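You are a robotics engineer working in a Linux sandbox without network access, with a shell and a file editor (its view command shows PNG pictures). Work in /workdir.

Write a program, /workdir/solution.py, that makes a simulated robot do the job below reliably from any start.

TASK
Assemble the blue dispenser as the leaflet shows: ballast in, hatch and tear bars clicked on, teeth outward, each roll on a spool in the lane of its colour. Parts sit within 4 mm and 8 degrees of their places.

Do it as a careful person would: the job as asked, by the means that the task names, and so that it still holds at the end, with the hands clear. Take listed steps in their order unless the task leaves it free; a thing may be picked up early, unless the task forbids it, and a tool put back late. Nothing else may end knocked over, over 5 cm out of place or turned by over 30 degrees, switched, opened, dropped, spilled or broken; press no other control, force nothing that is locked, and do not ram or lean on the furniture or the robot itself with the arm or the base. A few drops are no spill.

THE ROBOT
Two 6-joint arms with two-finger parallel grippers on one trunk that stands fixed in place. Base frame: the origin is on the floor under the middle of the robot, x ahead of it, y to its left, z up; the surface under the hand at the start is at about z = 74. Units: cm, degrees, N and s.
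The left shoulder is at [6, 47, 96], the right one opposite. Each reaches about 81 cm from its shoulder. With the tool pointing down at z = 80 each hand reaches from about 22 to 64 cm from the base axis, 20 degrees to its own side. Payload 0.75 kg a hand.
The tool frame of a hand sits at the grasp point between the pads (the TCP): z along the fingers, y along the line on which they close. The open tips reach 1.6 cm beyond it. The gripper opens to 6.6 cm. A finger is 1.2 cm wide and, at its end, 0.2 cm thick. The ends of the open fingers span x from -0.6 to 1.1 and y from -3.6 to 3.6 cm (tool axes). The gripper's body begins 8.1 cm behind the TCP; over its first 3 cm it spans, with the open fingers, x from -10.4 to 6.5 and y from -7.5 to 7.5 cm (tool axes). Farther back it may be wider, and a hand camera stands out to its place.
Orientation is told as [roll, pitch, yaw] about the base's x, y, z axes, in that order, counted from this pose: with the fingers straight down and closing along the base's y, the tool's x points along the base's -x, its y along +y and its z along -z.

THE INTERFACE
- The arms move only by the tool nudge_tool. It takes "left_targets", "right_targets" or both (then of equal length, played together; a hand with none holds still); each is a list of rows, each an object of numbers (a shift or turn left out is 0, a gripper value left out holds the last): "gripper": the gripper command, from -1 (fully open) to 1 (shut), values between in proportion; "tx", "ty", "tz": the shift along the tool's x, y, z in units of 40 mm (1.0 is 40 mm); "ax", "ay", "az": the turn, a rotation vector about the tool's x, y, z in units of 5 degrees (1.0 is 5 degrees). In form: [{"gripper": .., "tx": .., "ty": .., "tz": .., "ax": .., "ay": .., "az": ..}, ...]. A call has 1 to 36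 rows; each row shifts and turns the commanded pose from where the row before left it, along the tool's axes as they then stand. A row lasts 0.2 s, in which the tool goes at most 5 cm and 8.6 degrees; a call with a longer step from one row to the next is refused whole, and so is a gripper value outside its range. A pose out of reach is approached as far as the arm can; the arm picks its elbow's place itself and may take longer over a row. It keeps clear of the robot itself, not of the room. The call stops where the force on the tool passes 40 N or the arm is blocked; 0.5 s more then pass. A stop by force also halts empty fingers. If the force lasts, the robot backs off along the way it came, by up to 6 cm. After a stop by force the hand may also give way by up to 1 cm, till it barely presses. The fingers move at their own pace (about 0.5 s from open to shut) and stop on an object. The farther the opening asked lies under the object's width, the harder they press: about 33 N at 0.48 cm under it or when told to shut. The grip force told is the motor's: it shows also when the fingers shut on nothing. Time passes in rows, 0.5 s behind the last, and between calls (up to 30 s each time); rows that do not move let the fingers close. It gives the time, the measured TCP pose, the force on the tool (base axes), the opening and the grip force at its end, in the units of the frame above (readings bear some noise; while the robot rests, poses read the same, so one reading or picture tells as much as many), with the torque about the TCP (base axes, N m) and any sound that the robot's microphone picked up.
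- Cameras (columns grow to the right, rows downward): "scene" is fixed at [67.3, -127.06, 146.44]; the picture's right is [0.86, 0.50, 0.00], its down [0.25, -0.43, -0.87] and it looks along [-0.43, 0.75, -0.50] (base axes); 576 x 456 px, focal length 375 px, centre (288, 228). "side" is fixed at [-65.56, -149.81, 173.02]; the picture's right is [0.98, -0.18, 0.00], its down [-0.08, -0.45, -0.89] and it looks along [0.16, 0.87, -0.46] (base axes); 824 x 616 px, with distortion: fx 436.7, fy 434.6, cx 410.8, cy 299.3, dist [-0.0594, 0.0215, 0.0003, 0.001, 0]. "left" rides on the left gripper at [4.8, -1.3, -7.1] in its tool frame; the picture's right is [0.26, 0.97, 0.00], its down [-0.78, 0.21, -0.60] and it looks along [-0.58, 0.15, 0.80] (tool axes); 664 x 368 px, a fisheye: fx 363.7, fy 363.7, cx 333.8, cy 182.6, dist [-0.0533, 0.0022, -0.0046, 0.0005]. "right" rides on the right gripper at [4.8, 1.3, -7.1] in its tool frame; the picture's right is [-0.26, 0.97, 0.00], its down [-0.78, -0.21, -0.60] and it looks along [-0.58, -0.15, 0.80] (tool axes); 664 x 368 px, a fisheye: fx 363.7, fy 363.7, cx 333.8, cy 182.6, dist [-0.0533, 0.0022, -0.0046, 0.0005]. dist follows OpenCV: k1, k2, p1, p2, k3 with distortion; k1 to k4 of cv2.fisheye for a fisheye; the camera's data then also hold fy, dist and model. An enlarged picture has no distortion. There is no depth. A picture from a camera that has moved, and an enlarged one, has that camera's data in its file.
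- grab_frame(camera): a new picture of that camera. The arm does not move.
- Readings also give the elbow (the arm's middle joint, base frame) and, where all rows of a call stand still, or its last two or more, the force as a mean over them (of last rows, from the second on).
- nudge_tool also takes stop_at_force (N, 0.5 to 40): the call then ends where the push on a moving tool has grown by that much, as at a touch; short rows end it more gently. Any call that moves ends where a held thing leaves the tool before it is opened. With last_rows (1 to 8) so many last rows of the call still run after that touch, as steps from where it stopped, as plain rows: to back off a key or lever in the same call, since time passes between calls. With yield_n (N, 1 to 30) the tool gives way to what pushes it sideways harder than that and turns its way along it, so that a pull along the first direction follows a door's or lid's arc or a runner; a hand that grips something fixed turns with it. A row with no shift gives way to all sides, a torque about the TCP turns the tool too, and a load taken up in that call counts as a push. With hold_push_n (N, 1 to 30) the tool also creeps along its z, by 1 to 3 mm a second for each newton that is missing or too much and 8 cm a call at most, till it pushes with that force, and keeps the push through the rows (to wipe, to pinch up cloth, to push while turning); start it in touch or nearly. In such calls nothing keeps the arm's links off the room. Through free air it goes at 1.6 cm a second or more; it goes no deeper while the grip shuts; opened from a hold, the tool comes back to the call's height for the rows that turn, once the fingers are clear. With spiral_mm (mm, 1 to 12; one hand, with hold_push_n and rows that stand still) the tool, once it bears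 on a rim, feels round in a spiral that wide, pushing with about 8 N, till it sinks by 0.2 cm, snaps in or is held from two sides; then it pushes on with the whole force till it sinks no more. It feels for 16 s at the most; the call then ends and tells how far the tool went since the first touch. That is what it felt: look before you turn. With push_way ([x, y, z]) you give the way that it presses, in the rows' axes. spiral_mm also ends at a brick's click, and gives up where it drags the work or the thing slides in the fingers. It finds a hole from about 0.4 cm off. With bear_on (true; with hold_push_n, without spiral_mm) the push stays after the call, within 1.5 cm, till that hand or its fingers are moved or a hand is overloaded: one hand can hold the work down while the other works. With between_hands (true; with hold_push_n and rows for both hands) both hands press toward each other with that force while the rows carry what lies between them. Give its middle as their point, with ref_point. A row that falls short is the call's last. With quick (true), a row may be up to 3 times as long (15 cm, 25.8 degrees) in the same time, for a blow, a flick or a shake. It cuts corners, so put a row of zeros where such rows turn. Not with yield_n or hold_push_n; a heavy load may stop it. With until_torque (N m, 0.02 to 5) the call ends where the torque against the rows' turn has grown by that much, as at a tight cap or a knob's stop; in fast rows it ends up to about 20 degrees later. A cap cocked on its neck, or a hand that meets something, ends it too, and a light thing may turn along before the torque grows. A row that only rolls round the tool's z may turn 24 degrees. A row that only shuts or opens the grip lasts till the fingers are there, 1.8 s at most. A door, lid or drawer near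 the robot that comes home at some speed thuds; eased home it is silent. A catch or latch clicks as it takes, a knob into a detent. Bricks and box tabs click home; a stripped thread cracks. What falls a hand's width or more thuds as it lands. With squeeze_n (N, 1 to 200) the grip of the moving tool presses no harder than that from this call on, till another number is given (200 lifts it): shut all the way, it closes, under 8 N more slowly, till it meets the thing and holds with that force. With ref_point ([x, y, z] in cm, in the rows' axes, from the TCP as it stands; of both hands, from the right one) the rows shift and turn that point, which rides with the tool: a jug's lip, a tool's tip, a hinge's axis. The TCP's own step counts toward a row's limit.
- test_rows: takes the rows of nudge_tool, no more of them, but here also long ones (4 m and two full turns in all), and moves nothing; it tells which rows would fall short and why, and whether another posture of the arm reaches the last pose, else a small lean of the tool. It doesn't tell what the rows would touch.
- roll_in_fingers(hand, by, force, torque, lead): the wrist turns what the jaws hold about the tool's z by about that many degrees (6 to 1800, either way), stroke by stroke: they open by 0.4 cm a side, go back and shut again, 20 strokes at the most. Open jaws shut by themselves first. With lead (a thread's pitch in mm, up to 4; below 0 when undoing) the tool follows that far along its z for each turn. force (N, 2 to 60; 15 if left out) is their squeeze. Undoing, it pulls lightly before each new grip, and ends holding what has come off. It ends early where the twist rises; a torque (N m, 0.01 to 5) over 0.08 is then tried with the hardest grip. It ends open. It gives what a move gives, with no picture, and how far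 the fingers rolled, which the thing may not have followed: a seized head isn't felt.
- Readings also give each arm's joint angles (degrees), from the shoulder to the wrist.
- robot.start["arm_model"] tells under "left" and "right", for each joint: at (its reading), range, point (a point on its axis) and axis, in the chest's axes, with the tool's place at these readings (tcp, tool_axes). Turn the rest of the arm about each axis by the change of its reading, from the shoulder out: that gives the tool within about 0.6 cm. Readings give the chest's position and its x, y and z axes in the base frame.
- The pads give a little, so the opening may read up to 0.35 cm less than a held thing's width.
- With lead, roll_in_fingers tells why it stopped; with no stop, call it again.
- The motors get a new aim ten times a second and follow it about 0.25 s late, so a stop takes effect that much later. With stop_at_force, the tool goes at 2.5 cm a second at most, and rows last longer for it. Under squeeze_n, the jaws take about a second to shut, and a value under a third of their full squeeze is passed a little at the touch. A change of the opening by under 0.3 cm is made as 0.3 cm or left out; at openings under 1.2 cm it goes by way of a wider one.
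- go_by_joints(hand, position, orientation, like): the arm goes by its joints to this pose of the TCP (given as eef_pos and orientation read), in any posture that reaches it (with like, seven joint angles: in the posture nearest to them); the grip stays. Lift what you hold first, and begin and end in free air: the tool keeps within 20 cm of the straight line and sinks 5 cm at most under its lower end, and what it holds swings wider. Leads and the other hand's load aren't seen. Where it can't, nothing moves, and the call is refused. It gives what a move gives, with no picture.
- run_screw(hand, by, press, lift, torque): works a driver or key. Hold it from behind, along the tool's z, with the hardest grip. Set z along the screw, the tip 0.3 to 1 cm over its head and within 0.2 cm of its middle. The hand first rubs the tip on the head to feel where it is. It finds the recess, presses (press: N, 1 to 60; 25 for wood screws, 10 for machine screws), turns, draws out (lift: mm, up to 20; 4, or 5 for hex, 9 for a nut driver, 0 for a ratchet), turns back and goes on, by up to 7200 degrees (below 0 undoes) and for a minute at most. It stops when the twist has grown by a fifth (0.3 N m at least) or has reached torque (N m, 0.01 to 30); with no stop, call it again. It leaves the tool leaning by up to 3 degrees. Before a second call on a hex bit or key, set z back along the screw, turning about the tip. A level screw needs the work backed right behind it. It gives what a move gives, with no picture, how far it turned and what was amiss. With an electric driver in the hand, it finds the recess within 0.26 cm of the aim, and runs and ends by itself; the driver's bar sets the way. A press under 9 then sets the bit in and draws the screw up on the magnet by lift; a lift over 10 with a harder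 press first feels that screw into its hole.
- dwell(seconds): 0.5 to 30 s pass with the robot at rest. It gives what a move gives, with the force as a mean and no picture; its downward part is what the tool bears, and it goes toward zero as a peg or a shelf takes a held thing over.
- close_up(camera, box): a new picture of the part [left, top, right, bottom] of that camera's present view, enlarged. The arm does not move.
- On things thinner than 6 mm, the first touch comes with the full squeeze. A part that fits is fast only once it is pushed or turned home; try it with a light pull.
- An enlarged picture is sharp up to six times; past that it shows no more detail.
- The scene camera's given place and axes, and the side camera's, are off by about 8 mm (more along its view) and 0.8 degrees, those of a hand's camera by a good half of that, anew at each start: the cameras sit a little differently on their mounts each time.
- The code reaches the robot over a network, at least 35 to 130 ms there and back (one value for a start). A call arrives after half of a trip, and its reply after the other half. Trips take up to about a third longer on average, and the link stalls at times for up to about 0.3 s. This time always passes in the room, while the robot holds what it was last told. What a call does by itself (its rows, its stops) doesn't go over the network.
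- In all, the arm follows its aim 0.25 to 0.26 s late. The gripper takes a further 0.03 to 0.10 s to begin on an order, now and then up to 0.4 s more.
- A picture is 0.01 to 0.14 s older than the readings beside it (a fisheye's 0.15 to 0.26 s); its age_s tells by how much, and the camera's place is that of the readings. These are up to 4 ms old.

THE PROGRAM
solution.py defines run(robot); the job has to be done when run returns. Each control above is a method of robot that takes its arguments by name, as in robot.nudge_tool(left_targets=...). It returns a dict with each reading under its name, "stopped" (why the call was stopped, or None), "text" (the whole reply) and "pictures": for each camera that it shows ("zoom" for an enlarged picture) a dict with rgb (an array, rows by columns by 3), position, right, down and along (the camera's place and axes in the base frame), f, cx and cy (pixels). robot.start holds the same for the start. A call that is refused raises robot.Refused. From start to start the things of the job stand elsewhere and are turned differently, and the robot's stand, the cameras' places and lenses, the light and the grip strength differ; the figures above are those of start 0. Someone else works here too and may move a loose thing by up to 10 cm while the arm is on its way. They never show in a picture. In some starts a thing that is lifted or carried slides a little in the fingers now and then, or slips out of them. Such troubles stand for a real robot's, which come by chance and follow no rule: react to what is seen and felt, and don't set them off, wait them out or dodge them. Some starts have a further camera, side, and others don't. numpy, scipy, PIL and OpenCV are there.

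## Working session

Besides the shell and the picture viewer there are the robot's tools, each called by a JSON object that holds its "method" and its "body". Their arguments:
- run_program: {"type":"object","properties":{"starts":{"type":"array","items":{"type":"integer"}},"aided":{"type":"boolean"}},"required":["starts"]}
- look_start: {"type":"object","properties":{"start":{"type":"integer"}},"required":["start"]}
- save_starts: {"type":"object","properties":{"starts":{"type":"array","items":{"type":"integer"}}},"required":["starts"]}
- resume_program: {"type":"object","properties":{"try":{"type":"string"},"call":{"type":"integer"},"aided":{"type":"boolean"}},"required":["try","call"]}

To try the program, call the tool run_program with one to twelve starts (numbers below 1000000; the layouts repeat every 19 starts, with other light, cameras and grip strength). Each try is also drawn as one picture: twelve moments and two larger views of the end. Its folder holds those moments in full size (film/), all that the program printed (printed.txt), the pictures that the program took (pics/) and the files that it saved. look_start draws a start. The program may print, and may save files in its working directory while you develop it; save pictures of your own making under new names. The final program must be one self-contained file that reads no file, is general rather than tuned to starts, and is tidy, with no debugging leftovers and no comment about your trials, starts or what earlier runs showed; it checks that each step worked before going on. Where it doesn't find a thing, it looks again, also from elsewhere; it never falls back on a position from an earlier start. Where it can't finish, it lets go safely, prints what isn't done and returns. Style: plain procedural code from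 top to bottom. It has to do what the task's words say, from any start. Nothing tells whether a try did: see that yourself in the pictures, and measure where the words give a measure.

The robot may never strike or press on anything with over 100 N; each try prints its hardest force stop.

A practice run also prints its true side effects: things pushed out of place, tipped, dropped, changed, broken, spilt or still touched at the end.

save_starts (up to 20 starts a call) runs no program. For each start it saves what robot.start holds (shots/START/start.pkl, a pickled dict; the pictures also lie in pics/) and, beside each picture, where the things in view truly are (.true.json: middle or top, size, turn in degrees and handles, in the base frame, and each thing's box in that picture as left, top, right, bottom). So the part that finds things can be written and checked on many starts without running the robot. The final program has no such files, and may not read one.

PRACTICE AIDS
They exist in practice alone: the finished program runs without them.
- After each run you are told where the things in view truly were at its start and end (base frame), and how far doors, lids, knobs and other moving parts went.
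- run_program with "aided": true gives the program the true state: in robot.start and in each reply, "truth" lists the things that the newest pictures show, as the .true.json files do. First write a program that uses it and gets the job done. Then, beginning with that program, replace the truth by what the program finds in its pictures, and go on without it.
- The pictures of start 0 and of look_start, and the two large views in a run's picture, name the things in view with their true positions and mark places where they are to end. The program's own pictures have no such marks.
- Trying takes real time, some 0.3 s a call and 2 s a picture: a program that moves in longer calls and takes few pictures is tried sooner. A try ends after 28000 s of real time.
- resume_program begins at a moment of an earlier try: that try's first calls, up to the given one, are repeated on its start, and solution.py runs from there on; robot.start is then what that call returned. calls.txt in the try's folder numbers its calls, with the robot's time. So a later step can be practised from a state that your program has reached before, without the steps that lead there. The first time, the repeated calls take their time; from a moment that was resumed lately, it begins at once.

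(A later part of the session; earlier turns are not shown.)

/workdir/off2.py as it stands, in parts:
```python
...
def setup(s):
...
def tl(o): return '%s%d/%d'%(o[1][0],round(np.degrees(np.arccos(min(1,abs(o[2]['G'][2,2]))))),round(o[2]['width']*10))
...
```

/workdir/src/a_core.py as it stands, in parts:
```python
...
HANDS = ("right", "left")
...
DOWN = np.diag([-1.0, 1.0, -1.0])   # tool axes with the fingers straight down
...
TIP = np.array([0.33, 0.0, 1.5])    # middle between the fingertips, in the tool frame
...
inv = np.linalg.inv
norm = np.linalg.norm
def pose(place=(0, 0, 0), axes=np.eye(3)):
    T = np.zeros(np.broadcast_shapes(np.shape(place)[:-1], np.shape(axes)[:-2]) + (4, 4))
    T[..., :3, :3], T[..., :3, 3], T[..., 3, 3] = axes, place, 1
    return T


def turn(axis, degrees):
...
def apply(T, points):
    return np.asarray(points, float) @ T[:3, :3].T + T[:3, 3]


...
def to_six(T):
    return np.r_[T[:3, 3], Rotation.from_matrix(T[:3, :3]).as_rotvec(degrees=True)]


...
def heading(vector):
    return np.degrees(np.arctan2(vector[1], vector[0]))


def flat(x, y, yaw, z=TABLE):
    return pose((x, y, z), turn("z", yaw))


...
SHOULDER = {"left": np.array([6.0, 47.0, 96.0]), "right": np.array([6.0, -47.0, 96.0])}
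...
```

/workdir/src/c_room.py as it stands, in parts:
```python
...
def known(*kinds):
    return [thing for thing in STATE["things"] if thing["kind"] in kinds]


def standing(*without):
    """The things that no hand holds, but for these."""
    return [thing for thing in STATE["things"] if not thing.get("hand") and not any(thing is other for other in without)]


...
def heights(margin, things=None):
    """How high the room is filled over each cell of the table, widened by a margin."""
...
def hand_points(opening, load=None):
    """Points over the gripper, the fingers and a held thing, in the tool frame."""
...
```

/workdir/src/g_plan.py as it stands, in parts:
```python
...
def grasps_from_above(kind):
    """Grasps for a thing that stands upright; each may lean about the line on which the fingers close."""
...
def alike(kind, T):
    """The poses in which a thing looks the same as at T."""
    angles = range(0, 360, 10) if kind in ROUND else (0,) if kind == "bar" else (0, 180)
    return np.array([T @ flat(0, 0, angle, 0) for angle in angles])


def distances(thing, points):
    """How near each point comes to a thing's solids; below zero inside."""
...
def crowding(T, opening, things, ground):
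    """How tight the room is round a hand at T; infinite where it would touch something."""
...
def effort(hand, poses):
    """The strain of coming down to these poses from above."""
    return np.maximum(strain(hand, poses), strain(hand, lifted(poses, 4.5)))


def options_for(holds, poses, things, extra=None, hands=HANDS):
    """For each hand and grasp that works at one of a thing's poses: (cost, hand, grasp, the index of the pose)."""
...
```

```bash
cd /workdir && cat dev.py build.sh mkcp.py xa.py off2.py; cat old/f_plan1.py | sed -n 1,200p | grep -n "def " ; ls old
```

```text
# ================= development harness
import pickle, time
np.set_printoptions(precision=2, suppress=True, linewidth=200)
LOG = []
class Spy:
    def __init__(s, robot): s.r = robot; s.start = robot.start; s.Refused = robot.Refused; s.n = 0
    def __getattr__(s, name):
        def call(**kw):
            r = getattr(s.r, name)(**kw); s.n += 1
            if name not in ('grab_frame', 'close_up'):
                LOG.append(dict(kind=name, n=s.n, kw=kw, r={k: v for k, v in r.items() if k != 'pictures'}, arm={h: {k: np.copy(ARM[h][k]) for k in ('command', 'side', 'q')} for h in HANDS}))
                extra = [l for l in r['text'].split('\n') if not l.startswith(('clock', 'left_', 'right_', 'chest', 'left joints', 'right joints'))]
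                if extra or r['stopped']: print('   [%d] %s %s' % (s.n, r['stopped'] or '', ' | '.join(extra)[:400]))
            if r.get('truth'): STATE['truth'] = r['truth']
            return r
        return call
_prepared = prepared
def prepared(hand, picture):
    p = _prepared(hand, picture)
    q = {k: v for k, v in p.items() if k not in ('smooth', 'maps', 'rgb')}
    q['png'] = cv2.imencode('.jpg', p['rgb'], [cv2.IMWRITE_JPEG_QUALITY, 98, cv2.IMWRITE_JPEG_SAMPLING_FACTOR, cv2.IMWRITE_JPEG_SAMPLING_FACTOR_444])[1]
    LOG.append(dict(kind='pic', n=STATE['robot'].n, pic=q, tool=tool(hand), tag=STATE.get('tag'), truth=STATE.get('truth'), opening=ARM[hand]['opening'], other=tool(OTHER[hand])))
    return p
def savelog():
    pickle.dump(LOG, open('log.pkl', 'wb'))
def checkpoint():
    pickle.dump((ARM, {k: v for k, v in STATE.items() if k not in ('robot', 'reply')}, STATE['robot'].n), open('cp_%04d.pkl' % STATE['robot'].n, 'wb'))
    print('CHECKPOINT', STATE['robot'].n)

_refine = refine
def refine(thing, picture, *a, **k):
    q, T = _refine(thing, picture, *a, **k)
    e = next(e for e in LOG[::-1] if e['kind'] == 'pic'); e.setdefault('fits', []).append((thing['kind'], T)); e.setdefault('priors', []).append((thing['kind'], where(thing), q))
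    return q, T
#!/bin/bash
# build.sh files... : sources + dev harness + experiment
cd /workdir; cat src/[a-z]_*.py "$@" > solution.py; python3 -c "import ast;ast.parse(open('solution.py').read())"
import sys,glob,zlib,base64
f=glob.glob(f'runs/{int(sys.argv[1]):03d}_start{sys.argv[3] if len(sys.argv)>3 else "*"}/cp_{int(sys.argv[2]):04d}.pkl')[0]
open('cp.py','w').write('\nCP = %r\n'%base64.b64encode(zlib.compress(open(f,'rb').read())))

def run(robot):
    wake_up(Spy(robot))
    try:
        t0=time.time()
        STATE['tag']='body'; body = find_body(); STATE['things'].append(body); print(to_six(body['T']), time.time()-t0)
        STATE['tag']='cal'; learn_arms(body); print(to_six(body['T']), len(STATE['sightings']), time.time()-t0)
        for h in HANDS: print(ARM[h]['calibration'].round(2).tolist())
        print('res', np.array([np.abs(to_six(inv(true_pose(h,q))@body['T']@inv(ARM[h]['mount']@T))/[.04,.04,.04,.12,.12,.12]).max() for h,q,T in STATE['sightings']]).round(1))
        STATE['tag']='survey'; pics = take_survey(whole_table(body)); print('survey', len(pics), time.time()-t0)
        checkpoint()
    finally: savelog()
exec(open('th.py').read())
def setup(s):
    STATE.clear();STATE.update(things=[],random=np.random.default_rng(0))
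    for h in HANDS: ARM[h]=dict(calibration=np.array([np.zeros(6),FLEX,np.zeros(6)]),holds=None,opening=6.6,q=np.array([0,0,90,0,90,0.]))
    seen=[]
    for k,c,yaw,name in truths(s):
        z=c[2] if k in ROUND else 74.13 if k=='body' else 74
        t=dict(kind=k,T=flat(c[0],c[1],yaw,z),name=name)
        if k=='bar': t['T']=t['T']@pose((0,.3,0))
        if k=='roll': t['lane']=['cream','purple','red'].index(name.split()[0])
        STATE['things'].append(t)
    STATE['clutter']=TABLE+np.where(PLAN[...,0]<18.5,9.5,0.)
    STATE['tabletop']=footprint(np.vstack([outline(t) for t in standing()]))
def tl(o): return '%s%d/%d'%(o[1][0],round(np.degrees(np.arccos(min(1,abs(o[2]['G'][2,2]))))),round(o[2]['width']*10))
def sim(t,goals,things,extra):
    out=[]
    for _ in range(4):
        c,pick,g,spot=plan(t,goals,things,extra)
        if pick is None:
            H=grasps_from_above(t['kind']);return ' '.join(out)+' NONE(picks %d places %d)'%(len(options_for(H,alike(t['kind'],t['T']),standing(t))),len(options_for(H,goals,things,extra)))
        out.append('%.0f:%s'%(c,tl(pick)))
        if spot is None: t['T']=goals[g];return ' '.join(out)
        t['T']=spot;out.append('>[%d,%d]'%tuple(spot[:2,3]))
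    return 'LOOP'
if __name__=='__main__':
  for s in map(int,sys.argv[1:]):
    t0=time.time();setup(s);body=known('body')[0];B=body['T'];o=[]
    t=known('ballast')[0];o.append('W '+sim(t,alike('ballast',B@pose((0,-5.36,2.3))),standing(t),.4));t['T']=B@pose((0,-5.36,1.05))
    t=known('hatch')[0];o.append('H '+sim(t,alike('hatch',B@pose((0,-5.36,3.34))),standing(t),.6))
    left=list(LANES)
    for t in sorted(known('bar'),key=lambda t:t['T'][0,3]):
        G=np.array([B@pose((x,-9.525,6.99)) for x in left]);o.append('B '+sim(t,G,standing(t),.8));left.pop(int(norm(G[:,:3,3]-t['T'][:3,3],axis=1).argmin()))
    board=known('board')[0]
    for t in sorted(known('roll'),key=lambda t:t['lane']):
        S=[x for x in known('spool') if x['T'][2,3]>76.5]
        if not S:
            sp=known('spool')[0];G=np.vstack([alike('spool',board['T']@pose((0,y,2.7))) for y in HOLES]);o.append('S '+sim(sp,G,standing(sp),1));S=[sp]
        G=np.vstack([alike('roll',lifted(x['T'],1.3)) for x in S]);o.append('R '+sim(t,G,standing(t),1.5))
        sp=min(S,key=lambda x:norm(x['T'][:2,3]-t['T'][:2,3]));STATE['things']=standing(t,sp)
    print(s,'%.0fs'%(time.time()-t0),' | '.join(o),flush=True)
8:def grasp(tip, axes, width, opening, cost):
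13:def grasps_from_above(kind):
19:        def add(y, z, yaw, width, opening, extra=0.0, sunk=0.0):
40:def grasps_across_faces():
50:def alike(kind, T):
56:def strain_old(hand, *poses):
68:def distances(thing, points):
78:def crowding(hand, T, opening, without, ground):
89:def best_pose(hand, hold, poses, opening, without, ground):
106:def options_for(holds, poses, without, extra=None):
118:def meeting(giver, holds):
an1.py
an2.py
an3.py
an3.txt
an4.py
an5.py
ba1.py
ba2.py
body1.py
body_fit.pkl
cal_obs.pkl
f_plan1.py
fing1.py
fing2.py
grid.py
kin0.py
lib0.py
lib1.py
pf1.py
pf2.py
pf3.py
pf4.py
src1
t1.py
t2.py
vis1.py
x1.py
x2.py
x5.py
```

```bash
cd /workdir && cat exp.py x3.py x4.py x6.py
```

```text
def truth(name):
    return [t for t in STATE['robot'].start['truth'] if name in t['name']]
def tpose(t): return flat(t['centre'][0], t['centre'][1], t['yaw'], t['centre'][2] - t['size'][2] / 2)
def swing(h, T, opening=None):
    q = joints_for(h, T)
    if q is None: raise Trouble('unreach %s %s' % (T[:3, 3], backward(h, T)))
    return follow(h, joint_line(h, ARM[h]['q'], q), opening)
def axes_for(yaw, tilt=0, way=0): return turn('z', way) @ turn('y', -tilt) @ turn('z', -way) @ turn('z', yaw) @ DOWN
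def calib_all(B):
    rng = np.random.default_rng(1)
    P = apply(B, (0, 0, 4)); corners = apply(B, box(-9, 9, -11, 11, 0, 8))
    for h in HANDS:
        park(OTHER[h]); c = []
        while len(c) < 7:
            T = view_pose(h, P, rng.uniform(23, 32), axes_for(rng.uniform(-90, 190) * (1 if h == 'right' else -1), rng.uniform(0, 50), rng.uniform(-180, 180)))
            q = joints_for(h, T)
            if q is None: continue
            pts = apply(T, [[0, 0, 2], [-11, 0, -9], [0, 8, -8], [0, -8, -8], [7, 0, -8]])
            if pts[:, 2].min() < 88 or pts[:, 0].min() < 24 or pts[:, 0].max() > 60 or abs(q[3]) > 100: continue
            c.append((q[5], T))
        for _, T in sorted(c, key=lambda a: a[0]):
            travel(h, T); STATE['tag'] = 'cal'
            pic = close_view(h, corners); ql, Tb = sight_body(pic, B)
            if ql > .5: STATE['sightings'].append((h, pic['q'], Tb))
            else: print('cal miss', ql)
    park('left')
    B, res = calibrate(B); print('cal', res, B[:3, 3], heading(B[:3, 0]))
    for h in HANDS: print(ARM[h]['calibration'].round(2).tolist())
    return B

KINDS = (('body', 'body'), ('weight', 'ballast'), ('hatch', 'hatch'), ('tear', 'bar'), ('board', 'board'), ('roll', 'roll'), ('axle', 'spool'))
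def things_from_truth(tr):
    STATE['things'] = []
    for t in tr:
        k = [b for a, b in KINDS if a in t['name']]
        if k: STATE['things'].append(dict(kind=k[0], T=lifted(tpose(t), {'roll': 1.5, 'spool': 2.2, 'body': 74.13 - tpose(t)[2, 3]}.get(k[0], 0)), name=t['name']))
    X = np.arange(GRID[0])[:, None] * CELL + np.zeros(GRID); Y = np.arange(GRID[1])[None] * CELL + CORNER[1] + np.zeros(GRID)
    c = np.where(Y < -56, 82, TABLE)
    STATE['clutter'] = np.maximum(c, np.where((X > 70) & (Y > -20), TABLE + (X - 70) * 1.4, TABLE)).astype(np.float32)
def find(name): return [t for t in STATE['things'] if name in t['name']]

def restore(robot):
    import base64, zlib
    arm, state, n = pickle.loads(zlib.decompress(base64.b64decode(CP)))
    ARM.update(arm); STATE.update(state); STATE['robot'] = Spy(robot); STATE['robot'].n = n; take_readings(robot.start)
    for h in HANDS: ARM[h].setdefault('lens', dict(model='fisheye', f=363.7, fy=363.7, cx=333.8, cy=182.6, dist=[-0.0533, 0.0022, -0.0046, 0.0005], size=(664, 368)))

def grasp_pose(kind, along, tilt=0, flip=0):
    tip = {'ballast': 1.4, 'hatch': 0.95, 'bar': 0.35}[kind] + .5 * abs(np.sin(np.radians(tilt)))
    axes = turn('z', along + flip) @ DOWN @ turn('y', tilt)
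    return pose(np.array([0, 0, tip]) - axes @ TIP, axes)
def show(tag, h, T=None):
    r = STATE['reply']; print('%-10s n=%d' % (tag, STATE['robot'].n), 'err', None if T is None else np.r_[apply(tool(h), TIP) - apply(T, TIP), to_six(inv(T) @ tool(h))[3:]], 'F', r[h + '_contact_force'], 'open', r[h + '_opening'], r[h + '_grasp_force'])
def pick(h, t, G, opening):
    travel(h, lifted(t['T'] @ G, 3), opening); STATE['tag'] = 'pick ' + t['kind']
    q, T = refine(t, close_view(h, outline(t)), ON_TOP, 1.0, (-4, 0, 4)); print('seen', t['kind'], q, to_six(inv(t['T']) @ T)); t['T'] = T
    P = T @ G
    print('settle', settle(h, lifted(P, 2), .1)); show('hover', h, lifted(P, 2))
    slide(h, lifted(P, .6)); show('low', h, lifted(P, .6)); slide(h, P); show('down', h, P)
    grip(h, 0); show('shut', h, P)
    t['hand'], t['in_hand'] = h, inv(tool(h)) @ t['T']; ARM[h]['holds'] = t
    slide(h, lifted(P, 4)); show('up', h, lifted(P, 4)); inhand(h, t)
def inhand(h, t, pic=None):
    STATE['tag'] = 'hand ' + t['kind']
    q, T = refine(t, pic or close_view(h, outline(t)), IN_HAND, .4); print('inhand', q, to_six(inv(where(t)) @ T)); t['in_hand'] = inv(tool(h)) @ T
def over(h, t, S, height):
    body = find('body')[0]; STATE['tag'] = 'over ' + t['kind']
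    pic = close_view(h, np.vstack([outline(t), apply(body['T'] @ S, box(-4, 4, -4, 4, -1, 1))]))
    inhand(h, t, pic)
    q, T = refine(body, screened(pic, [t]), (.5, .5, .2, .4, .4, 1), .4); print('body', q, to_six(inv(body['T']) @ T)); body['T'] = T
    P = T @ S @ inv(t['in_hand']); n = STATE['robot'].n
    slide(h, lifted(P, height + .5)); slide(h, lifted(P, height))
    print('settle', settle(h, lifted(P, height), point=t['in_hand'][:3, 3]), STATE['robot'].n - n); rel('over', t, S)
    return P
def rel(tag, t, S):
    r = STATE['reply']; h = t['hand']; print('%-10s n=%d' % (tag, STATE['robot'].n), 'rel', to_six(inv(find('body')[0]['T'] @ S) @ where(t)), 'F', r[h + '_contact_force'], r[h + '_opening'])
def push(h, force, rows=5, **kw):
    T = tool(h); a, b = (forward(h, joints_for(h, X))[0] for X in (T, lifted(T, -.5))); way = (inv(a) @ b)[:3, 3]
    take_readings(STATE['robot'].nudge_tool(**{h + '_targets': [{}] * rows}, hold_push_n=force, push_way=(way / norm(way)).tolist(), **kw)); forget_command(h)
def let_go(h, opening):
    t = ARM[h]['holds']; t['T'] = where(t); t['hand'] = None; ARM[h]['holds'] = None
    grip(h, opening); T = tool(h); slide(h, lifted(T, 4)); show('clear', h, lifted(T, 4)); return t
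def verify(h, t, S):
    body = find('body')[0]; STATE['tag'] = 'verify ' + t['kind']
    pic = close_view(h, np.vstack([outline(t), apply(body['T'] @ S, box(-4, 4, -4, 4, -1, 1))]))
    q, T = refine(body, screened(pic, [t]), (.5, .5, .2, .4, .4, 1), .4); print('body', q, to_six(inv(body['T']) @ T)); body['T'] = T
    q, T = refine(t, screened(pic, [body]), IN_HAND, .4); print('verify', q, to_six(inv(body['T'] @ S) @ T)); t['T'] = T
def best_flip(h, t, S, along):
    B = find('body')[0]['T']; o = []
    for flip in (0, 180):
        for sym in ((0,) if t['kind'] == 'bar' else (0, 180)):
            G = grasp_pose(t['kind'], along, 0, flip); S2 = S @ flat(0, 0, sym, 0)
            qs = [joints_for(h, lifted(X @ G, 3)) for X in (t['T'], B @ S2)]
            if all(q is not None for q in qs): o.append((max(abs(q[5]) for q in qs), G, S2))
    return min(o, key=lambda a: a[0])[1:]
def run(robot):
    wake_up(Spy(robot)); things_from_truth(robot.start['truth'])
    try:
        body = find('body')[0]; body['T'] = calib_all(body['T']); checkpoint()
        h = 'right'
        t = find('weight')[0]; G, S = best_flip(h, t, pose((0, -5.36, 1.02)), 0)
        pick(h, t, G, 3.0); travel(h, lifted(body['T'] @ S @ inv(t['in_hand']), 6))
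        P = over(h, t, S, 3.4); checkpoint()
        for z in (2.8, 2.2, 1.2, .6): slide(h, lifted(P, z)); rel('z%g' % z, t, S)
        push(h, 4); rel('push', t, S)
        let_go(h, 1.7); verify(h, t, S); checkpoint()
        t = find('hatch')[0]; G, S = best_flip(h, t, pose((0, -5.36, 3.79 - .45)), 0)
        pick(h, t, G, 3.0); travel(h, lifted(body['T'] @ S @ inv(t['in_hand']), 4))
        P = over(h, t, S, .9); checkpoint()
        slide(h, lifted(P, .4)); rel('touch', t, S)
        for f in (4, 8, 12, 16, 20, 25): push(h, f); rel('push%d' % f, t, S)
        let_go(h, 2.2); verify(h, t, S); checkpoint()
        t = min(find('tear'), key=lambda t: t['T'][0, 3]); G, S = best_flip(h, t, pose((5.61, -9.525, 6.99)), 90)
        pick(h, t, G, 5.0); checkpoint(); travel(h, lifted(body['T'] @ S @ inv(t['in_hand']), 3))
        P = over(h, t, S, 1.0); checkpoint()
        slide(h, lifted(P, .5)); rel('touch', t, S)
        for f in (4, 8, 12, 16, 20, 25): push(h, f); rel('push%d' % f, t, S)
        let_go(h, 4.4); verify(h, t, S); checkpoint()
    finally: savelog()
def relto(tag, t, S):
    r = STATE['reply']; h = t['hand']; d = inv(S) @ where(t); print('%-10s n=%d' % (tag, STATE['robot'].n), 'rel', d[:3, 3], 'axis', np.degrees(d[:2, 2]), 'F', r[h + '_contact_force'], r[h + '_opening'])
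def run(robot):
    restore(robot)
    try:
        body = find('body')[0]
        travel('right', pose((42, -8, 96), axes_for(90, 0, 0)))
        for yaw in (90, 0, 180):
            travel('right', pose((40, -10, 96), axes_for(yaw - 30, 0, 0))); P = apply(tool('right'), (0, 0, -8))
            if yaw == 90: travel('left', view_pose('left', P, 30, axes_for(-70, 50, -70)))
            STATE['tag'] = 'gripper'; close_view('left', apply(tool('right'), box(-10, 7, -8, 8, -20, 2)))
        park('right'); h = 'left'
        t = find('red')[0]; sp = find('axle')[1]
        H = grasps_from_above('roll')
        c, _, g, T = [o for o in options_for(H, alike('roll', t['T']), [t]) if o[1] == h][0]; t['T'] = T
        pick(h, t, g['G'], g['opening']); checkpoint()
        g2 = dict(g, G=inv(t['in_hand']), opening=3.0)
        c, S = best_pose(h, g2, alike('roll', sp['T']), 3.0, [sp], heights(1, STATE['things'])); print(c); sp['T'] = S
        travel(h, lifted(S @ g2['G'], 5)); STATE['tag'] = 'over roll'
        pic = close_view(h, np.vstack([outline(t), outline(sp)])); inhand(h, t, pic)
        q, T = refine(sp, screened(pic, [t]), ON_TOP[:5] + (.01,), .8); print('spool', q, to_six(inv(sp['T']) @ T)); sp['T'] = S = T
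        P = S @ inv(t['in_hand']); slide(h, lifted(P, 4.2))
        print('settle', settle(h, lifted(P, 3.5), point=t['in_hand'][:3, 3])); relto('over', t, S); checkpoint()
        for f in (3, 3, 5): push(h, f, 10); relto('push', t, S)
        push(h, 1, 10); relto('unload', t, S)
        STATE['tag'] = 'on'; wide_view(h); checkpoint()
        let_go(h, 3.2)
        STATE['things'] = [x for x in STATE['things'] if x is not sp]; t['kind'] = 'reel'; t['T'] = S
        STATE['tag'] = 'reel'; q, T = refine(t, close_view(h, outline(t)), ON_TOP, .5); print('reel', q, to_six(inv(S) @ T))
        H = grasps_from_above('reel')
        c, _, g, T = [o for o in options_for(H, alike('roll', t['T']), [t]) if o[1] == h][0]; t['T'] = T
        pick(h, t, g['G'], g['opening']); checkpoint()
        H = [g for g in grasps_across_faces() if g['cost'] < 1]
        t0 = time.time(); c, T, g = meeting(h, H); print('meet', c, time.time() - t0, T[:3, 3], T[:3, 2], joints_for(h, T))
        travel(h, T); inhand(h, t); o = 'right'
        travel(o, where(t) @ g['G'] @ pose((0, 0, -6)), 6.6); print(ARM[o]['q']); STATE['tag'] = 'meet'
        pic = close_view(o, outline(t)); q, T = refine(t, pic, (.4, .4, .4, .7, .7, .01), .6); print('taker sees', q, to_six(inv(where(t)) @ T)); checkpoint()
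        P = T @ g['G']; slide(o, P @ pose((0, 0, -2))); slide(o, P); show('taker', o, P)
        grip(o, 0); show('shut', o, P); wide_view(o); wide_view(h)
        Tg = tool(h); grip(h, 3.4); show('giver', h, Tg); show('taker', o, P)
        t['hand'], t['in_hand'] = o, inv(tool(o)) @ T; ARM[h]['holds'] = None; ARM[o]['holds'] = t
        slide(h, Tg @ pose((0, 0, -6))); inhand(o, t); close_view(h, outline(t)); park(h); checkpoint(); h = o
        S = pose((5.61, 3.77, 6.92), turn('y', 90) @ turn('z', 90)); g2 = dict(g, G=inv(t['in_hand']))
        seats = [X @ flat(0, 0, a, 0) for X in (S, S @ pose(axes=turn('y', 180))) for a in range(0, 360, 5)]
        seats = [body['T'] @ X for X in seats]
        c, S = best_pose(h, g2, seats, 3.8, [], heights(1, STATE['things'])); print(c); S = inv(body['T']) @ S
        travel(h, lifted(body['T'] @ S @ g2['G'], 9.5)); P = over(h, t, S, 8.2); checkpoint()
        for f in (3, 3, 3, 3, 5): push(h, f, 10); rel('push', t, S)
        push(h, 1, 10); rel('unload', t, S)
        let_go(h, 3.9); verify(h, t, S); wide_view(h); checkpoint()
    finally: savelog()
```

```bash
cd /workdir && sed -n 100,160p old/f_plan1.py; cat pv.py ld.py th.py lay2.py; cat cp.py | cut -c1-100
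```

```text
        cost += crowding(hand, T @ hold["G"], opening, without, ground)
        if cost < best[0]:
            best = cost, T
    return best


def options_for(holds, poses, without, extra=None):
    """For each hand and grasp that works at one of the poses: (cost, hand, grasp, the thing's pose)."""
    ground = heights(1.0, STATE["things"])
    result = []
    for hand, hold in itertools.product(HANDS, holds):
        opening = hold["opening"] if extra is None else min(OPEN, hold["width"] + extra)
        cost, T = best_pose(hand, hold, poses, opening, without, ground)
        if cost < np.inf:
            result.append((cost + hold["cost"] / 2, hand, hold, T))
    return sorted(result, key=lambda option: option[0])


def meeting(giver, holds):
    """Where the other hand can take over what the giver holds: (cost, the giver's pose, the taker's grasp)."""
    taker, thing = OTHER[giver], ARM[giver]["holds"]
    ground, random = heights(2.0), np.random.default_rng(0)
    turned = [dict(hold, G=flat(0, 0, angle, 0) @ hold["G"]) for hold in holds for angle in range(0, 360, 20)] \
        if thing["kind"] in ROUND else holds
    giving = cKDTree(np.vstack([hand_points(ARM[giver]["opening"] + extra) for extra in (0, 1.5)]))
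    apart = [hold for hold in turned if all(
        (giving.query(apply(thing["in_hand"] @ hold["G"] @ pose((0, 0, -back)), own))[0] - 1.2 + 0.12 * own[:, 2]).min() > 0
        for own in [hand_points(hold["opening"])] for back in (0, 3, 6))]
    if not apart:
        return np.inf, None, None
    relative = np.array([thing["in_hand"] @ hold["G"] for hold in apart])
    options = []
    for _ in range(900):
        azimuth = random.uniform(20, 130) * np.sign(-SHOULDER[giver][1])
        axes = turn("z", azimuth) @ turn("y", -random.uniform(10, 85)) @ turn("z", random.uniform(-180, 180)) @ DOWN
        T = pose(random.uniform((27, -12, 84), (48, 12, 102)) - axes @ thing["in_hand"][:3, 3], axes)
        cost = strain(giver, T, T @ pose((0, 0, -5))) + (T[2, 3] - 84) / 20
        if cost < 3:
            taking = T @ relative
            wrists = taking[:, :3, 3] - 23 * taking[:, :3, 2] - SHOULDER[taker]
            handy = np.flatnonzero((np.abs(norm(wrists, axis=1) - 47) < 11) & (taking[:, 2, 2] < -0.15))
            for i in random.permutation(handy)[:8]:
                options.append((cost + apart[i]["cost"] / 2 + strain(taker, taking[i], taking[i] @ pose((0, 0, -6))),
                                len(options), T, i))
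    for cost, _, T, i in sorted(options):
        if cost == np.inf:
            break
        clouds = [arm_points(giver, joints_for(giver, T), hand_points(3.5, thing)),
                  arm_points(taker, joints_for(taker, T @ relative[i]), hand_points(OPEN))]
        if min(headroom(cloud, ground) for cloud in clouds) > 3.5:
            return cost, T, apart[i]
    return np.inf, None, None
exec(open('/workdir/ld.py').read())
import argparse
p=argparse.ArgumentParser();p.add_argument('run');p.add_argument('-t',default='');p.add_argument('-n',default='');p.add_argument('-S',default=None);p.add_argument('-c',type=int,default=4);p.add_argument('-s',type=int,default=400);p.add_argument('-o',default='v/a.png');p.add_argument('-g',type=float,default=.75)
a=p.parse_args();L=load(a.run,a.S);ims=[]
def want(n):
    if not a.n: return True
    for w in a.n.split(','):
        lo,hi=(w.split('-')*2)[:2]
        if int(lo)<=n<=int(hi): return True
for e in L:
    if e['kind']=='pic' and any(t in str(e['tag']) for t in a.t.split(',')) and want(e['n']):
        P=pic(e);im=bgr(P,a.g)
        for kind,T in e.get('fits',[]): draw(MODELS[kind],P,inv(P['camera'])@T,im)
        cv2.putText(im,'%d %s %s'%(e['n'],P['hand'][0],e['tag']),(4,24),0,.8,(0,255,255),2);ims.append(im)
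mont(ims,a.o,a.c,a.s);print(len(ims))
import glob,pickle,sys
for f in sorted(glob.glob('/workdir/src/[a-z]_*.py')): exec(open(f).read())
np.set_printoptions(precision=2,suppress=True,linewidth=220)
from mont import mont
def rundir(n,s=None): return sorted(glob.glob(f'/workdir/runs/{int(n):03d}_start{"*" if s is None else s}'))[0]
def load(n,s=None): return pickle.load(open(rundir(n,s)+'/log.pkl','rb'))
def pic(e):
    p=dict(e['pic']);p['rgb']=cv2.imdecode(p['png'],1);p['maps']={}
    p['smooth']=cv2.GaussianBlur(np.sqrt(p['rgb'].astype(np.float32)+10),(0,0),0.8);return p
def bgr(p,g=0.8): return np.ascontiguousarray((255*(p['rgb'][...,::-1]/255.)**g).astype(np.uint8))
def draw(m,p,T,img=None,col=(0,0,255)):
    a=bgr(p) if img is None else img
    s=visible(m,p,T)
    if len(s['points']):
        for u,v in project(p,apply(T,s['points'])): cv2.circle(a,(int(round(u)),int(round(v))),1,col,-1)
    return a
exec(open('ts.py').read().split("if __name__")[0])
KN=(('body', 'body'), ('weight', 'ballast'), ('hatch', 'hatch'), ('tear', 'bar'), ('board', 'board'), ('roll', 'roll'), ('axle', 'spool'))
def truths(s):
    o=[]
    for t in lay.truth(s%19):
        k=[b for a,b in KN if a in t['name'] and 'bundle' not in t['name']]
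        if k: o.append((k[0],np.array(t['centre']),t['yaw'],t['name']))
    return o
exec(open('off1.py').read().split("if __name__")[0])
ims=[]
col={'body':(200,120,0),'ballast':(120,120,120),'hatch':(0,0,0),'bar':(0,160,0),'board':(60,120,180),'spool':(0,140,255)}
for s in range(19):
    setup(s);im=np.full((400,520,3),255,np.uint8)
    f=lambda p:np.c_[(50-p[:,1])*4.6,(90-p[:,0])*4.6+20].astype(np.int32)
    for h in HANDS:
        for r in (58,): cv2.circle(im,tuple(f(SHOULDER[h][None])[0].tolist()),int(r*4.6),(200,200,200),1)
    for t in sorted(STATE['things'],key=lambda t:t['kind']!='board'):
        c=col.get(t['kind']) or ((0,0,255) if 'red' in t['name'] else (200,0,160) if 'purple' in t['name'] else (0,200,220))
        cv2.polylines(im,[cv2.convexHull(f(outline(t)))],True,c,2)
        if t['kind'] in('body','bar'):
            p=f(apply(t['T'],[(0,0,0),(0,-10 if t['kind']=='body' else -3,0)]));cv2.line(im,tuple(p[0].tolist()),tuple(p[1].tolist()),c,2)
    cv2.putText(im,str(s),(5,25),0,1,(0,0,0),2);ims.append(im[:340])
mont(ims,'v/a.png',5,400)

CP = b'eJzt2Ql8TPf6x/GEJLaiaGhqG62tFbQZSi09hyAIwUSLdGGSzJjoJBOTiVpK1VLb1K0aS6J2ja12tbWcg2qLjEotRakQ1
```

View /workdir/start0/pics/000_scene.png

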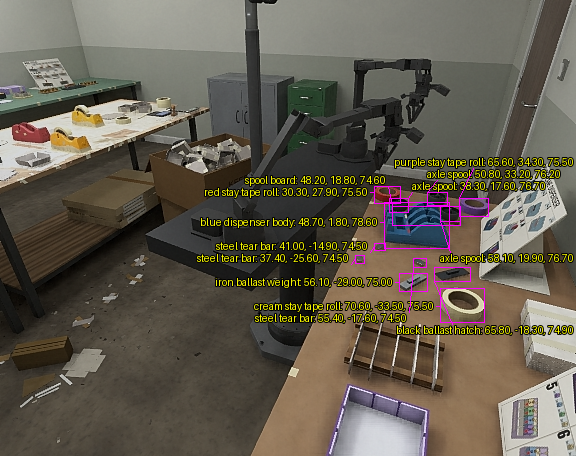

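```bash
cd /workdir && python3 lay2.py && (python3 off2.py 0 1 2 3 4 5 6 7 8 9 > o1.txt & python3 off2.py 10 11 12 13 14 15 16 17 18 > o2.txt; wait; cat o1.txt o2.txt)
```

```text
0 8s W 2:r14/12 | H 15:r36/12 >[48,-25] 2:r14/12 | B 2:r14/34 | B 1:r0/34 | B 3:r0/34 | R 7:r44/15 | R 2:l14/15 | S 1:l0/16 | R 2:l0/15
1 9s W 2:r14/12 | H 2:r14/12 | B 1:r0/34 | B 11:r0/34 >[28,-9] 2:l14/34 | B 14:r14/20 | R 12:r0/15 >[32,-13] 3:l26/15 | S 1:l0/16 | R 5:l36/15 | S 1:l0/16 | R 2:l0/15
2 22s W 2:r14/12 | H 1:r14/12 | B 1:r0/34 | B 2:r0/34 | B 14:r0/34 >[40,-19] 5:r36/34 | R LOOP | R 2:l0/15 | R 4:l26/15
3 5s W 2:r14/12 | H 1:r0/12 | B 1:r0/34 | B 1:r0/34 | B 4:r26/34 | R 2:r0/15 | R 2:l0/15 | R 2:l14/15
4 7s W 2:r26/12 | H  NONE(picks 0 places 24) | B 1:r0/34 | B 2:r26/34 | B 14:r26/34 >[32,-13] 3:l26/34 | R 16:r0/15 >[36,-17] 6:l44/15 | R 3:l26/15 | S 1:l0/16 | R 2:l0/15
5 7s W 3:r26/12 | H 2:r14/12 | B 2:r14/34 | B 13:r0/34 >[56,-37] 2:r26/34 | B 16:r26/34 >[56,-41] 2:r26/34 | R 3:r26/15 | R 2:l14/15 | R 4:r26/15
6 6s W 1:r0/12 | H 1:r14/12 | B 2:r14/34 | B 1:r0/34 | B 2:r0/34 | R 4:r36/15 | R 2:l0/15 | S 1:l14/16 | R 2:l0/15
7 12s W 13:r14/12 >[34,5] 2:l14/12 | H 13:r14/12 >[34,5] 1:l14/12 | B 2:r14/34 | B 13:r14/34 >[32,3] 1:l0/34 | B 13:r14/34 >[32,3] 1:l14/34 | R 15:r0/15 >[42,-13] 5:l36/15 | R 2:l0/15 | S 1:l14/16 | R 2:l0/15
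8 6s W 1:r0/12 | H 1:r14/12 | B 1:r0/34 | B 1:r0/34 | B 2:r0/34 | R 3:r26/15 | R 5:l36/15 | R 2:l14/15
9 14s W 1:r0/12 | H 1:r0/12 | B 1:r0/34 | B  NONE(picks 0 places 63) | B 12:r26/34 >[42,-19] 1:r14/34 | R 3:r26/15 | R 2:l0/15 | R 2:l0/15
10 10s W 3:r26/12 | H 3:r26/12 | B 2:r0/34 | B 12:r14/34 >[34,-7] 3:r26/34 | B 15:r36/20 | R 6:r44/15 | R 2:l0/15 | S 1:l0/16 | R 2:l0/15
11 16s W 1:r14/12 | H 3:r14/12 | B 3:r0/34 | B 12:r0/34 >[34,-23] 2:r26/34 | B 14:r0/34 >[52,-25] 5:r36/34 | R 3:r26/15 | R 2:l0/15 | S 19:r36/16 >[36,-23] 6:r44/16 | R 2:l0/15
12 5s W 1:r0/12 | H  NONE(picks 0 places 20) | B 1:r0/34 | B 1:r14/34 | B 1:r0/34 | R 2:r0/15 | R 3:l26/15 | S 1:r14/16 | R 2:l0/15
13 22s W 2:r14/12 | H 1:r14/12 | B 1:r0/34 | B 3:r0/34 | B 2:r14/34 | R LOOP | R 3:l14/15 | R 3:l14/15
14 14s W 11:r0/12 >[32,-9] 2:l26/12 | H 2:l14/12 | B 2:r14/34 | B 1:l0/34 | B 18:r26/20 | R 10:r0/15 >[34,-1] 2:l0/15 | R 2:l0/15 | R 2:l14/15
15 5s W 1:r0/12 | H  NONE(picks 0 places 24) | B 1:r0/34 | B 1:r14/34 | B 3:r26/34 | R 5:r26/15 | R 4:l26/15 | S 1:l0/16 | R 2:l0/15
16 6s W 1:r0/12 | H 1:r0/12 | B 2:r14/34 | B 1:r0/34 | B 2:r14/34 | R 4:r36/15 | R 2:l14/15 | R 3:l14/15
17 7s W 18:r36/50 >[58,-25] 2:r14/12 | H  NONE(picks 0 places 18) | B 1:r0/34 | B 2:r14/34 | B 7:r44/34 | R 4:r26/15 | R 2:l0/15 | R 2:l0/15
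18 16s W 2:r14/12 | H 1:r14/12 | B 1:r0/34 | B 1:r14/34 | B 12:r0/34 >[28,-13] 3:l26/34 | R 13:r0/15 >[30,-15] 3:l26/15 | R 2:l0/15 | R 2:l0/15
```

View /workdir/v/a.png

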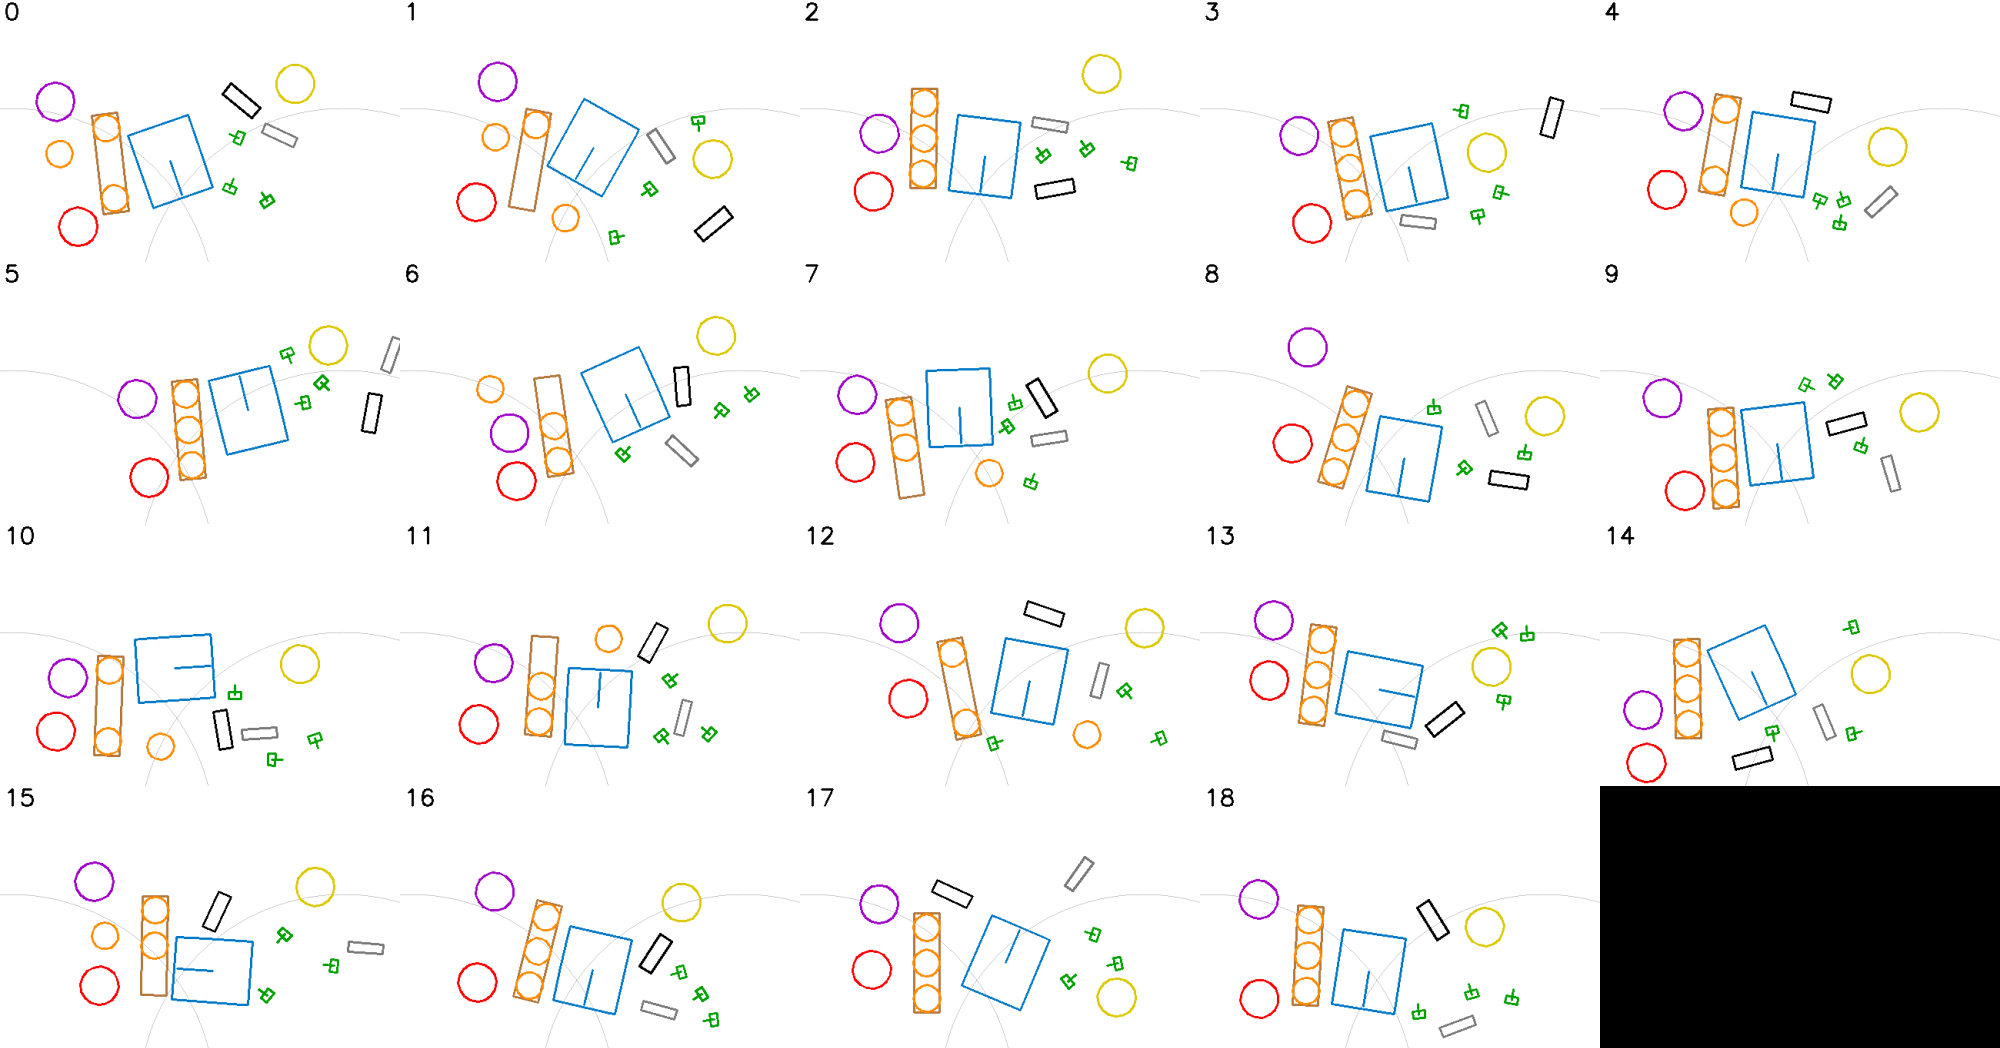

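```bash
cd /workdir && cat > t5.py <<'EOF'
exec(open('off2.py').read().split("if __name__=='__main__':\n  for s")[0])
for s,kind,j in ((4,'hatch',0),(12,'hatch',0),(15,'hatch',0),(17,'hatch',0),(9,'bar',1),(9,'bar',2),(17,'ballast',0),(0,'hatch',0)):
    setup(s); t=sorted(known(kind),key=lambda t:t['T'][0,3])[j]
    print(s,kind,t['T'][:2,3],round(heading(t['T'][:3,0])),[round(norm((t['T'][:3,3]-SHOULDER[h])[:2])) for h in HANDS])
    TILTS=(0,14,-14,26,-26,36,-36,44,-44,50,-50,56,-56)
    for skew in (0,10,-10,20,-20,30,-30,40,-40):
        H=[dict(h,G=flat(0,0,skew,0)@h['G'],opening=min(6.6,h['opening']+abs(skew)/40)) for h in grasps_from_above(kind)]
        o=options_for(H,alike(kind,t['T']),standing(t))
        if o: print('   skew',skew,['%.0f:%s'%(x[0],tl(x)) for x in o[:4]])
EOF
python3 t5.py
```

```text
4 hatch [65.5 -9.6] 79 [70, 82]
12 hatch [ 68.9 -19. ] 71 [69, 91]
   skew -40 ['6:r36/12', '6:r36/12']
15 hatch [ 58.8 -11.3] -25 [64, 79]
17 hatch [63.8  7. ] -115 [79, 70]
9 bar [59.84 -7.53] -27 [67, 77]
9 bar [ 60.41 -17.03] 140 [62, 84]
   skew 0 ['1:r26/34', '2:r26/34', '2:r14/34', '3:r36/34']
   skew 10 ['1:r26/34', '1:r26/34', '2:r36/34', '2:r36/34']
   skew -10 ['1:r26/34', '2:r14/34', '3:r26/34', '4:r36/34']
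   skew 20 ['2:r26/34', '2:r26/34', '2:r36/34', '2:r36/34']
   skew -20 ['1:r26/34', '2:r14/34']
   skew 30 ['2:r26/34', '2:r26/34', '2:r36/34', '2:r36/34']
   skew -30 ['1:r26/34', '2:r14/34', '5:r36/34']
   skew 40 ['7:r26/20', '7:r26/20', '8:r36/20', '8:r36/20']
   skew -40 ['1:r26/34', '2:r26/34', '2:r14/34', '3:r14/34']
17 ballast [ 69.4 -28.9] -36 [66, 99]
   skew 0 ['4:r36/50', '4:r36/50', '4:r36/50', '4:r36/50']
   skew 10 ['4:r44/12', '4:r44/12', '4:r44/12', '4:r44/12']
   skew -10 ['4:r36/50', '4:r36/50', '4:r36/50', '4:r36/50']
   skew 20 ['2:r36/12', '2:r36/12', '2:r36/12', '2:r36/12']
   skew -20 ['4:r36/50', '4:r36/50', '4:r26/50', '4:r26/50']
   skew 30 ['2:r36/12', '2:r36/12', '2:r36/12', '2:r36/12']
   skew -30 ['4:r26/50', '4:r26/50', '4:r36/50', '4:r36/50']
   skew 40 ['2:r26/12', '2:r26/12', '3:r36/12', '3:r36/12']
   skew -40 ['3:r26/50', '3:r26/50', '5:r36/50', '5:r36/50']
0 hatch [ 65.8 -18.3] 50 [66, 89]
   skew 0 ['2:r36/12', '2:r36/12', '2:r36/12', '2:r36/12']
   skew 10 ['3:r36/12', '3:r36/12', '3:r36/12', '3:r36/12']
   skew -10 ['3:r36/12', '3:r36/12', '3:r36/12', '3:r36/12']
   skew -20 ['2:r26/12', '2:r26/12', '3:r36/12', '3:r36/12']
   skew 30 ['4:r36/42', '4:r36/42', '5:r36/42', '5:r36/42']
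   skew -30 ['2:r26/12', '2:r26/12', '3:r36/12', '3:r36/12']
   skew 40 ['4:r36/42', '4:r36/42', '4:r36/42', '4:r36/42']
   skew -40 ['2:r36/12', '2:r36/12', '3:r36/12', '3:r36/12']
```

```bash
cd /workdir && cat > t5.py <<'EOF'
exec(open('off2.py').read().split("if __name__=='__main__':\n  for s")[0])
for s,kind,j in ((4,'hatch',0),(12,'hatch',0),(15,'hatch',0),(17,'hatch',0),(9,'bar',1)):
    setup(s); t=sorted(known(kind),key=lambda t:t['T'][0,3])[j]; B=known('body')[0]['T']
    print(s,kind,t['T'][:2,3],round(heading(t['T'][:3,0])),'in body frame',to_six(inv(B)@t['T']))
    ground=heights(.5,()); res=[]
    for x,skew,tilt,roll in itertools.product((-4.2,-1.5,0,1.5,4.2) if kind=='hatch' else (0,),range(-90,270,15),range(-60,61,6),(-24,-16,-8,0,8,16,24)):
        axes=turn('z',skew)@turn('x',roll)@DOWN@turn('y',tilt)
        w=3.73 if abs(x)>3 else 1.15 if kind=='hatch' else 2.2
        z=(.3 if w>2 else .92)+.5*abs(np.sin(np.radians(tilt)))+.5*abs(np.sin(np.radians(roll)))
        T=t['T']@pose(np.array([x,0,z])-axes@TIP,axes)
        for h in HANDS:
            c=effort(h,T)
            if c<30:
                cr=crowding(T,w+1.2,standing(t),ground)
                sk=(skew+90)%180-90
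                if cr<np.inf: res.append((c+cr+(sk/12)**2+(roll/8)**2+(tilt/35)**2,h,x,skew,tilt,roll,round(float(c),1),round(cr,1)))
    for r in sorted(res)[:8]: print('   ',np.round(r[0],1),r[1:])
EOF
time python3 t5.py
```

```text
4 hatch [65.5 -9.6] 79 in body frame [  6.87  16.07  -0.13   0.     0.   178.  ]
    9.0 ('right', -4.2, -30, -36, 0, 1.3, np.float64(0.4))
    10.1 ('right', -4.2, -30, -42, 0, 2.0, np.float64(0.4))
    11.7 ('right', -4.2, -30, -48, 0, 3.2, np.float64(0.4))
    12.6 ('right', -1.5, 165, 42, 16, 2.9, np.float64(2.7))
    12.6 ('right', -1.5, 180, 36, 24, 2.1, np.float64(0.4))
    13.0 ('right', -1.5, 180, 30, 24, 1.8, np.float64(1.5))
    13.0 ('right', -1.5, -30, -54, 8, 3.0, np.float64(0.4))
    13.4 ('right', -1.5, 0, -42, -24, 2.3, np.float64(0.7))
12 hatch [ 68.9 -19. ] 71 in body frame [  0.4   19.43  -0.13   0.     0.   172.  ]
    8.5 ('right', -4.2, -30, -30, 0, 1.1, np.float64(0.4))
    9.1 ('right', -4.2, 150, 30, 0, 1.7, np.float64(0.5))
    37.6 ('right', -1.5, -60, -30, 24, 1.4, np.float64(1.5))
15 hatch [ 58.8 -11.3] -25 in body frame [-16.75   0.13  -0.13   0.     0.   159.  ]
    10.3 ('right', 4.2, 30, -30, 0, 1.4, np.float64(1.9))
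    11.1 ('right', 1.5, 0, 0, 24, 1.7, np.float64(0.4))
    11.5 ('right', -1.5, 180, -6, -24, 1.6, np.float64(0.9))
    12.3 ('right', 1.5, 165, -6, -24, 1.3, np.float64(0.4))
    12.4 ('right', 1.5, -15, 6, 24, 1.4, np.float64(0.4))
    12.6 ('right', 0, 165, -12, -24, 1.5, np.float64(0.4))
    12.6 ('right', 1.5, 15, -6, 24, 1.6, np.float64(0.4))
    16.4 ('right', 4.2, 45, -30, 0, 0.8, np.float64(0.8))
17 hatch [63.8  7. ] -115 in body frame [ 21.57 -11.92  -0.13   0.     0.   178.  ]
9 bar [59.84 -7.53] -27 in body frame [ 9.44 15.9  -0.13  0.    0.   56.  ]
    43.2 ('right', 0, -75, 36, 8, 1.4, np.float64(0.7))
    43.4 ('right', 0, -75, 42, 8, 1.5, np.float64(0.4))
    43.7 ('right', 0, 105, -42, -8, 1.5, np.float64(0.7))
    44.3 ('right', 0, 105, -48, -8, 1.7, np.float64(0.7))
    44.6 ('right', 0, 105, -36, -8, 1.5, np.float64(1.9))
    61.2 ('right', 0, 90, -48, 8, 1.7, np.float64(0.4))
    61.2 ('right', 0, 90, -42, 0, 1.4, np.float64(2.2))
    61.3 ('right', 0, 90, -48, 0, 1.8, np.float64(1.3))
real	0m38.192s
user	0m38.183s
sys	0m0.157s
```

```bash
cd /workdir && cat > t5.py <<'EOF'
exec(open('off2.py').read().split("if __name__=='__main__':\n  for s")[0])
for s,kind,j in ((17,'hatch',0),(4,'hatch',0),(12,'hatch',0),(15,'hatch',0),(9,'bar',1)):
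    setup(s); t=sorted(known(kind),key=lambda t:t['T'][0,3])[j]; B=known('body')[0]['T']
    ground=heights(.5,());print(s)
    for hold in grasps_from_above(kind):
        for h in HANDS:
            T=t['T']@hold['G'];c=effort(h,T)
            if c<15:
                own=hand_points(hold['opening']);points, margin = apply(T, own), 0.07 * (TIP[2] - own[:, 2])
                d=[((distances(x, points) - margin).min(),x['kind'],own[(distances(x, points) - margin).argmin()]) for x in standing(t)]
                k=min(d,key=lambda a:a[0])
                hr=points[:,2]-margin-74
                print('  ',tl((0,h,hold)),'%.1f'%c,'head %.2f'%hr.min(),own[hr.argmin()],'%.2f'%k[0],k[1],k[2])
EOF
time python3 t5.py
```

```text
17
   l44/42 4.5 head 0.50 [-10.5  -2.2  -8.9] -0.95 spool [-10.5    2.2  -11.83]
4
12
15
   r26/42 0.9 head 0.92 [-0.17 -2.99  1.5 ] -0.67 body [-0.67 -7.2  -7.8 ]
   r26/42 0.7 head 0.92 [ 0.83 -2.99  1.5 ] -0.90 body [ 2.37  6.72 -6.5 ]
   r36/42 0.4 head 0.92 [-0.17 -2.99  1.5 ] -0.87 body [-2.2 -5.4 -9. ]
   r36/42 0.4 head 0.92 [ 0.83 -2.99  1.5 ] -0.76 body [ 0.87  7.2  -7.8 ]
   r44/42 0.9 head 0.50 [-10.5  -2.2  -8.9] -1.12 body [-2.2 -5.4 -9. ]
   r44/42 0.8 head 0.92 [ 0.83 -2.99  1.5 ] -1.07 body [ 2.4  5.4 -9. ]
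   r50/42 1.2 head -1.04 [-10.5  -2.2  -8.9] -1.03 body [ -0.67  -5.4  -10.2 ]
   r50/42 1.1 head 0.92 [ 0.83 -2.99  1.5 ] -1.07 body [  0.87   5.4  -10.2 ]
9
   r36/34 1.3 head 0.30 [-0.17 -2.49  1.5 ] -0.00 body [-0.03 -4.54 -2.7 ]
   r36/34 1.3 head 0.30 [ 0.83 -2.49  1.5 ] -0.30 body [-0.1   4.89 -3.5 ]
   r44/34 1.6 head -0.12 [-10.5  -2.2  -8.9] -0.31 body [ 1.98 -5.33 -4.5 ]
   r44/34 1.5 head 0.30 [ 0.83 -2.49  1.5 ] -0.09 body [-2.2  7.2 -7.8]
   r50/34 2.1 head -1.66 [-10.5  -2.2  -8.9] -0.71 hatch [-10.5   -2.2  -11.83]
   r50/34 2.0 head 0.30 [ 0.83 -2.49  1.5 ] -0.24 body [-2.71  5.78 -5.5 ]
real	0m1.343s
user	0m1.385s
sys	0m0.148s
```

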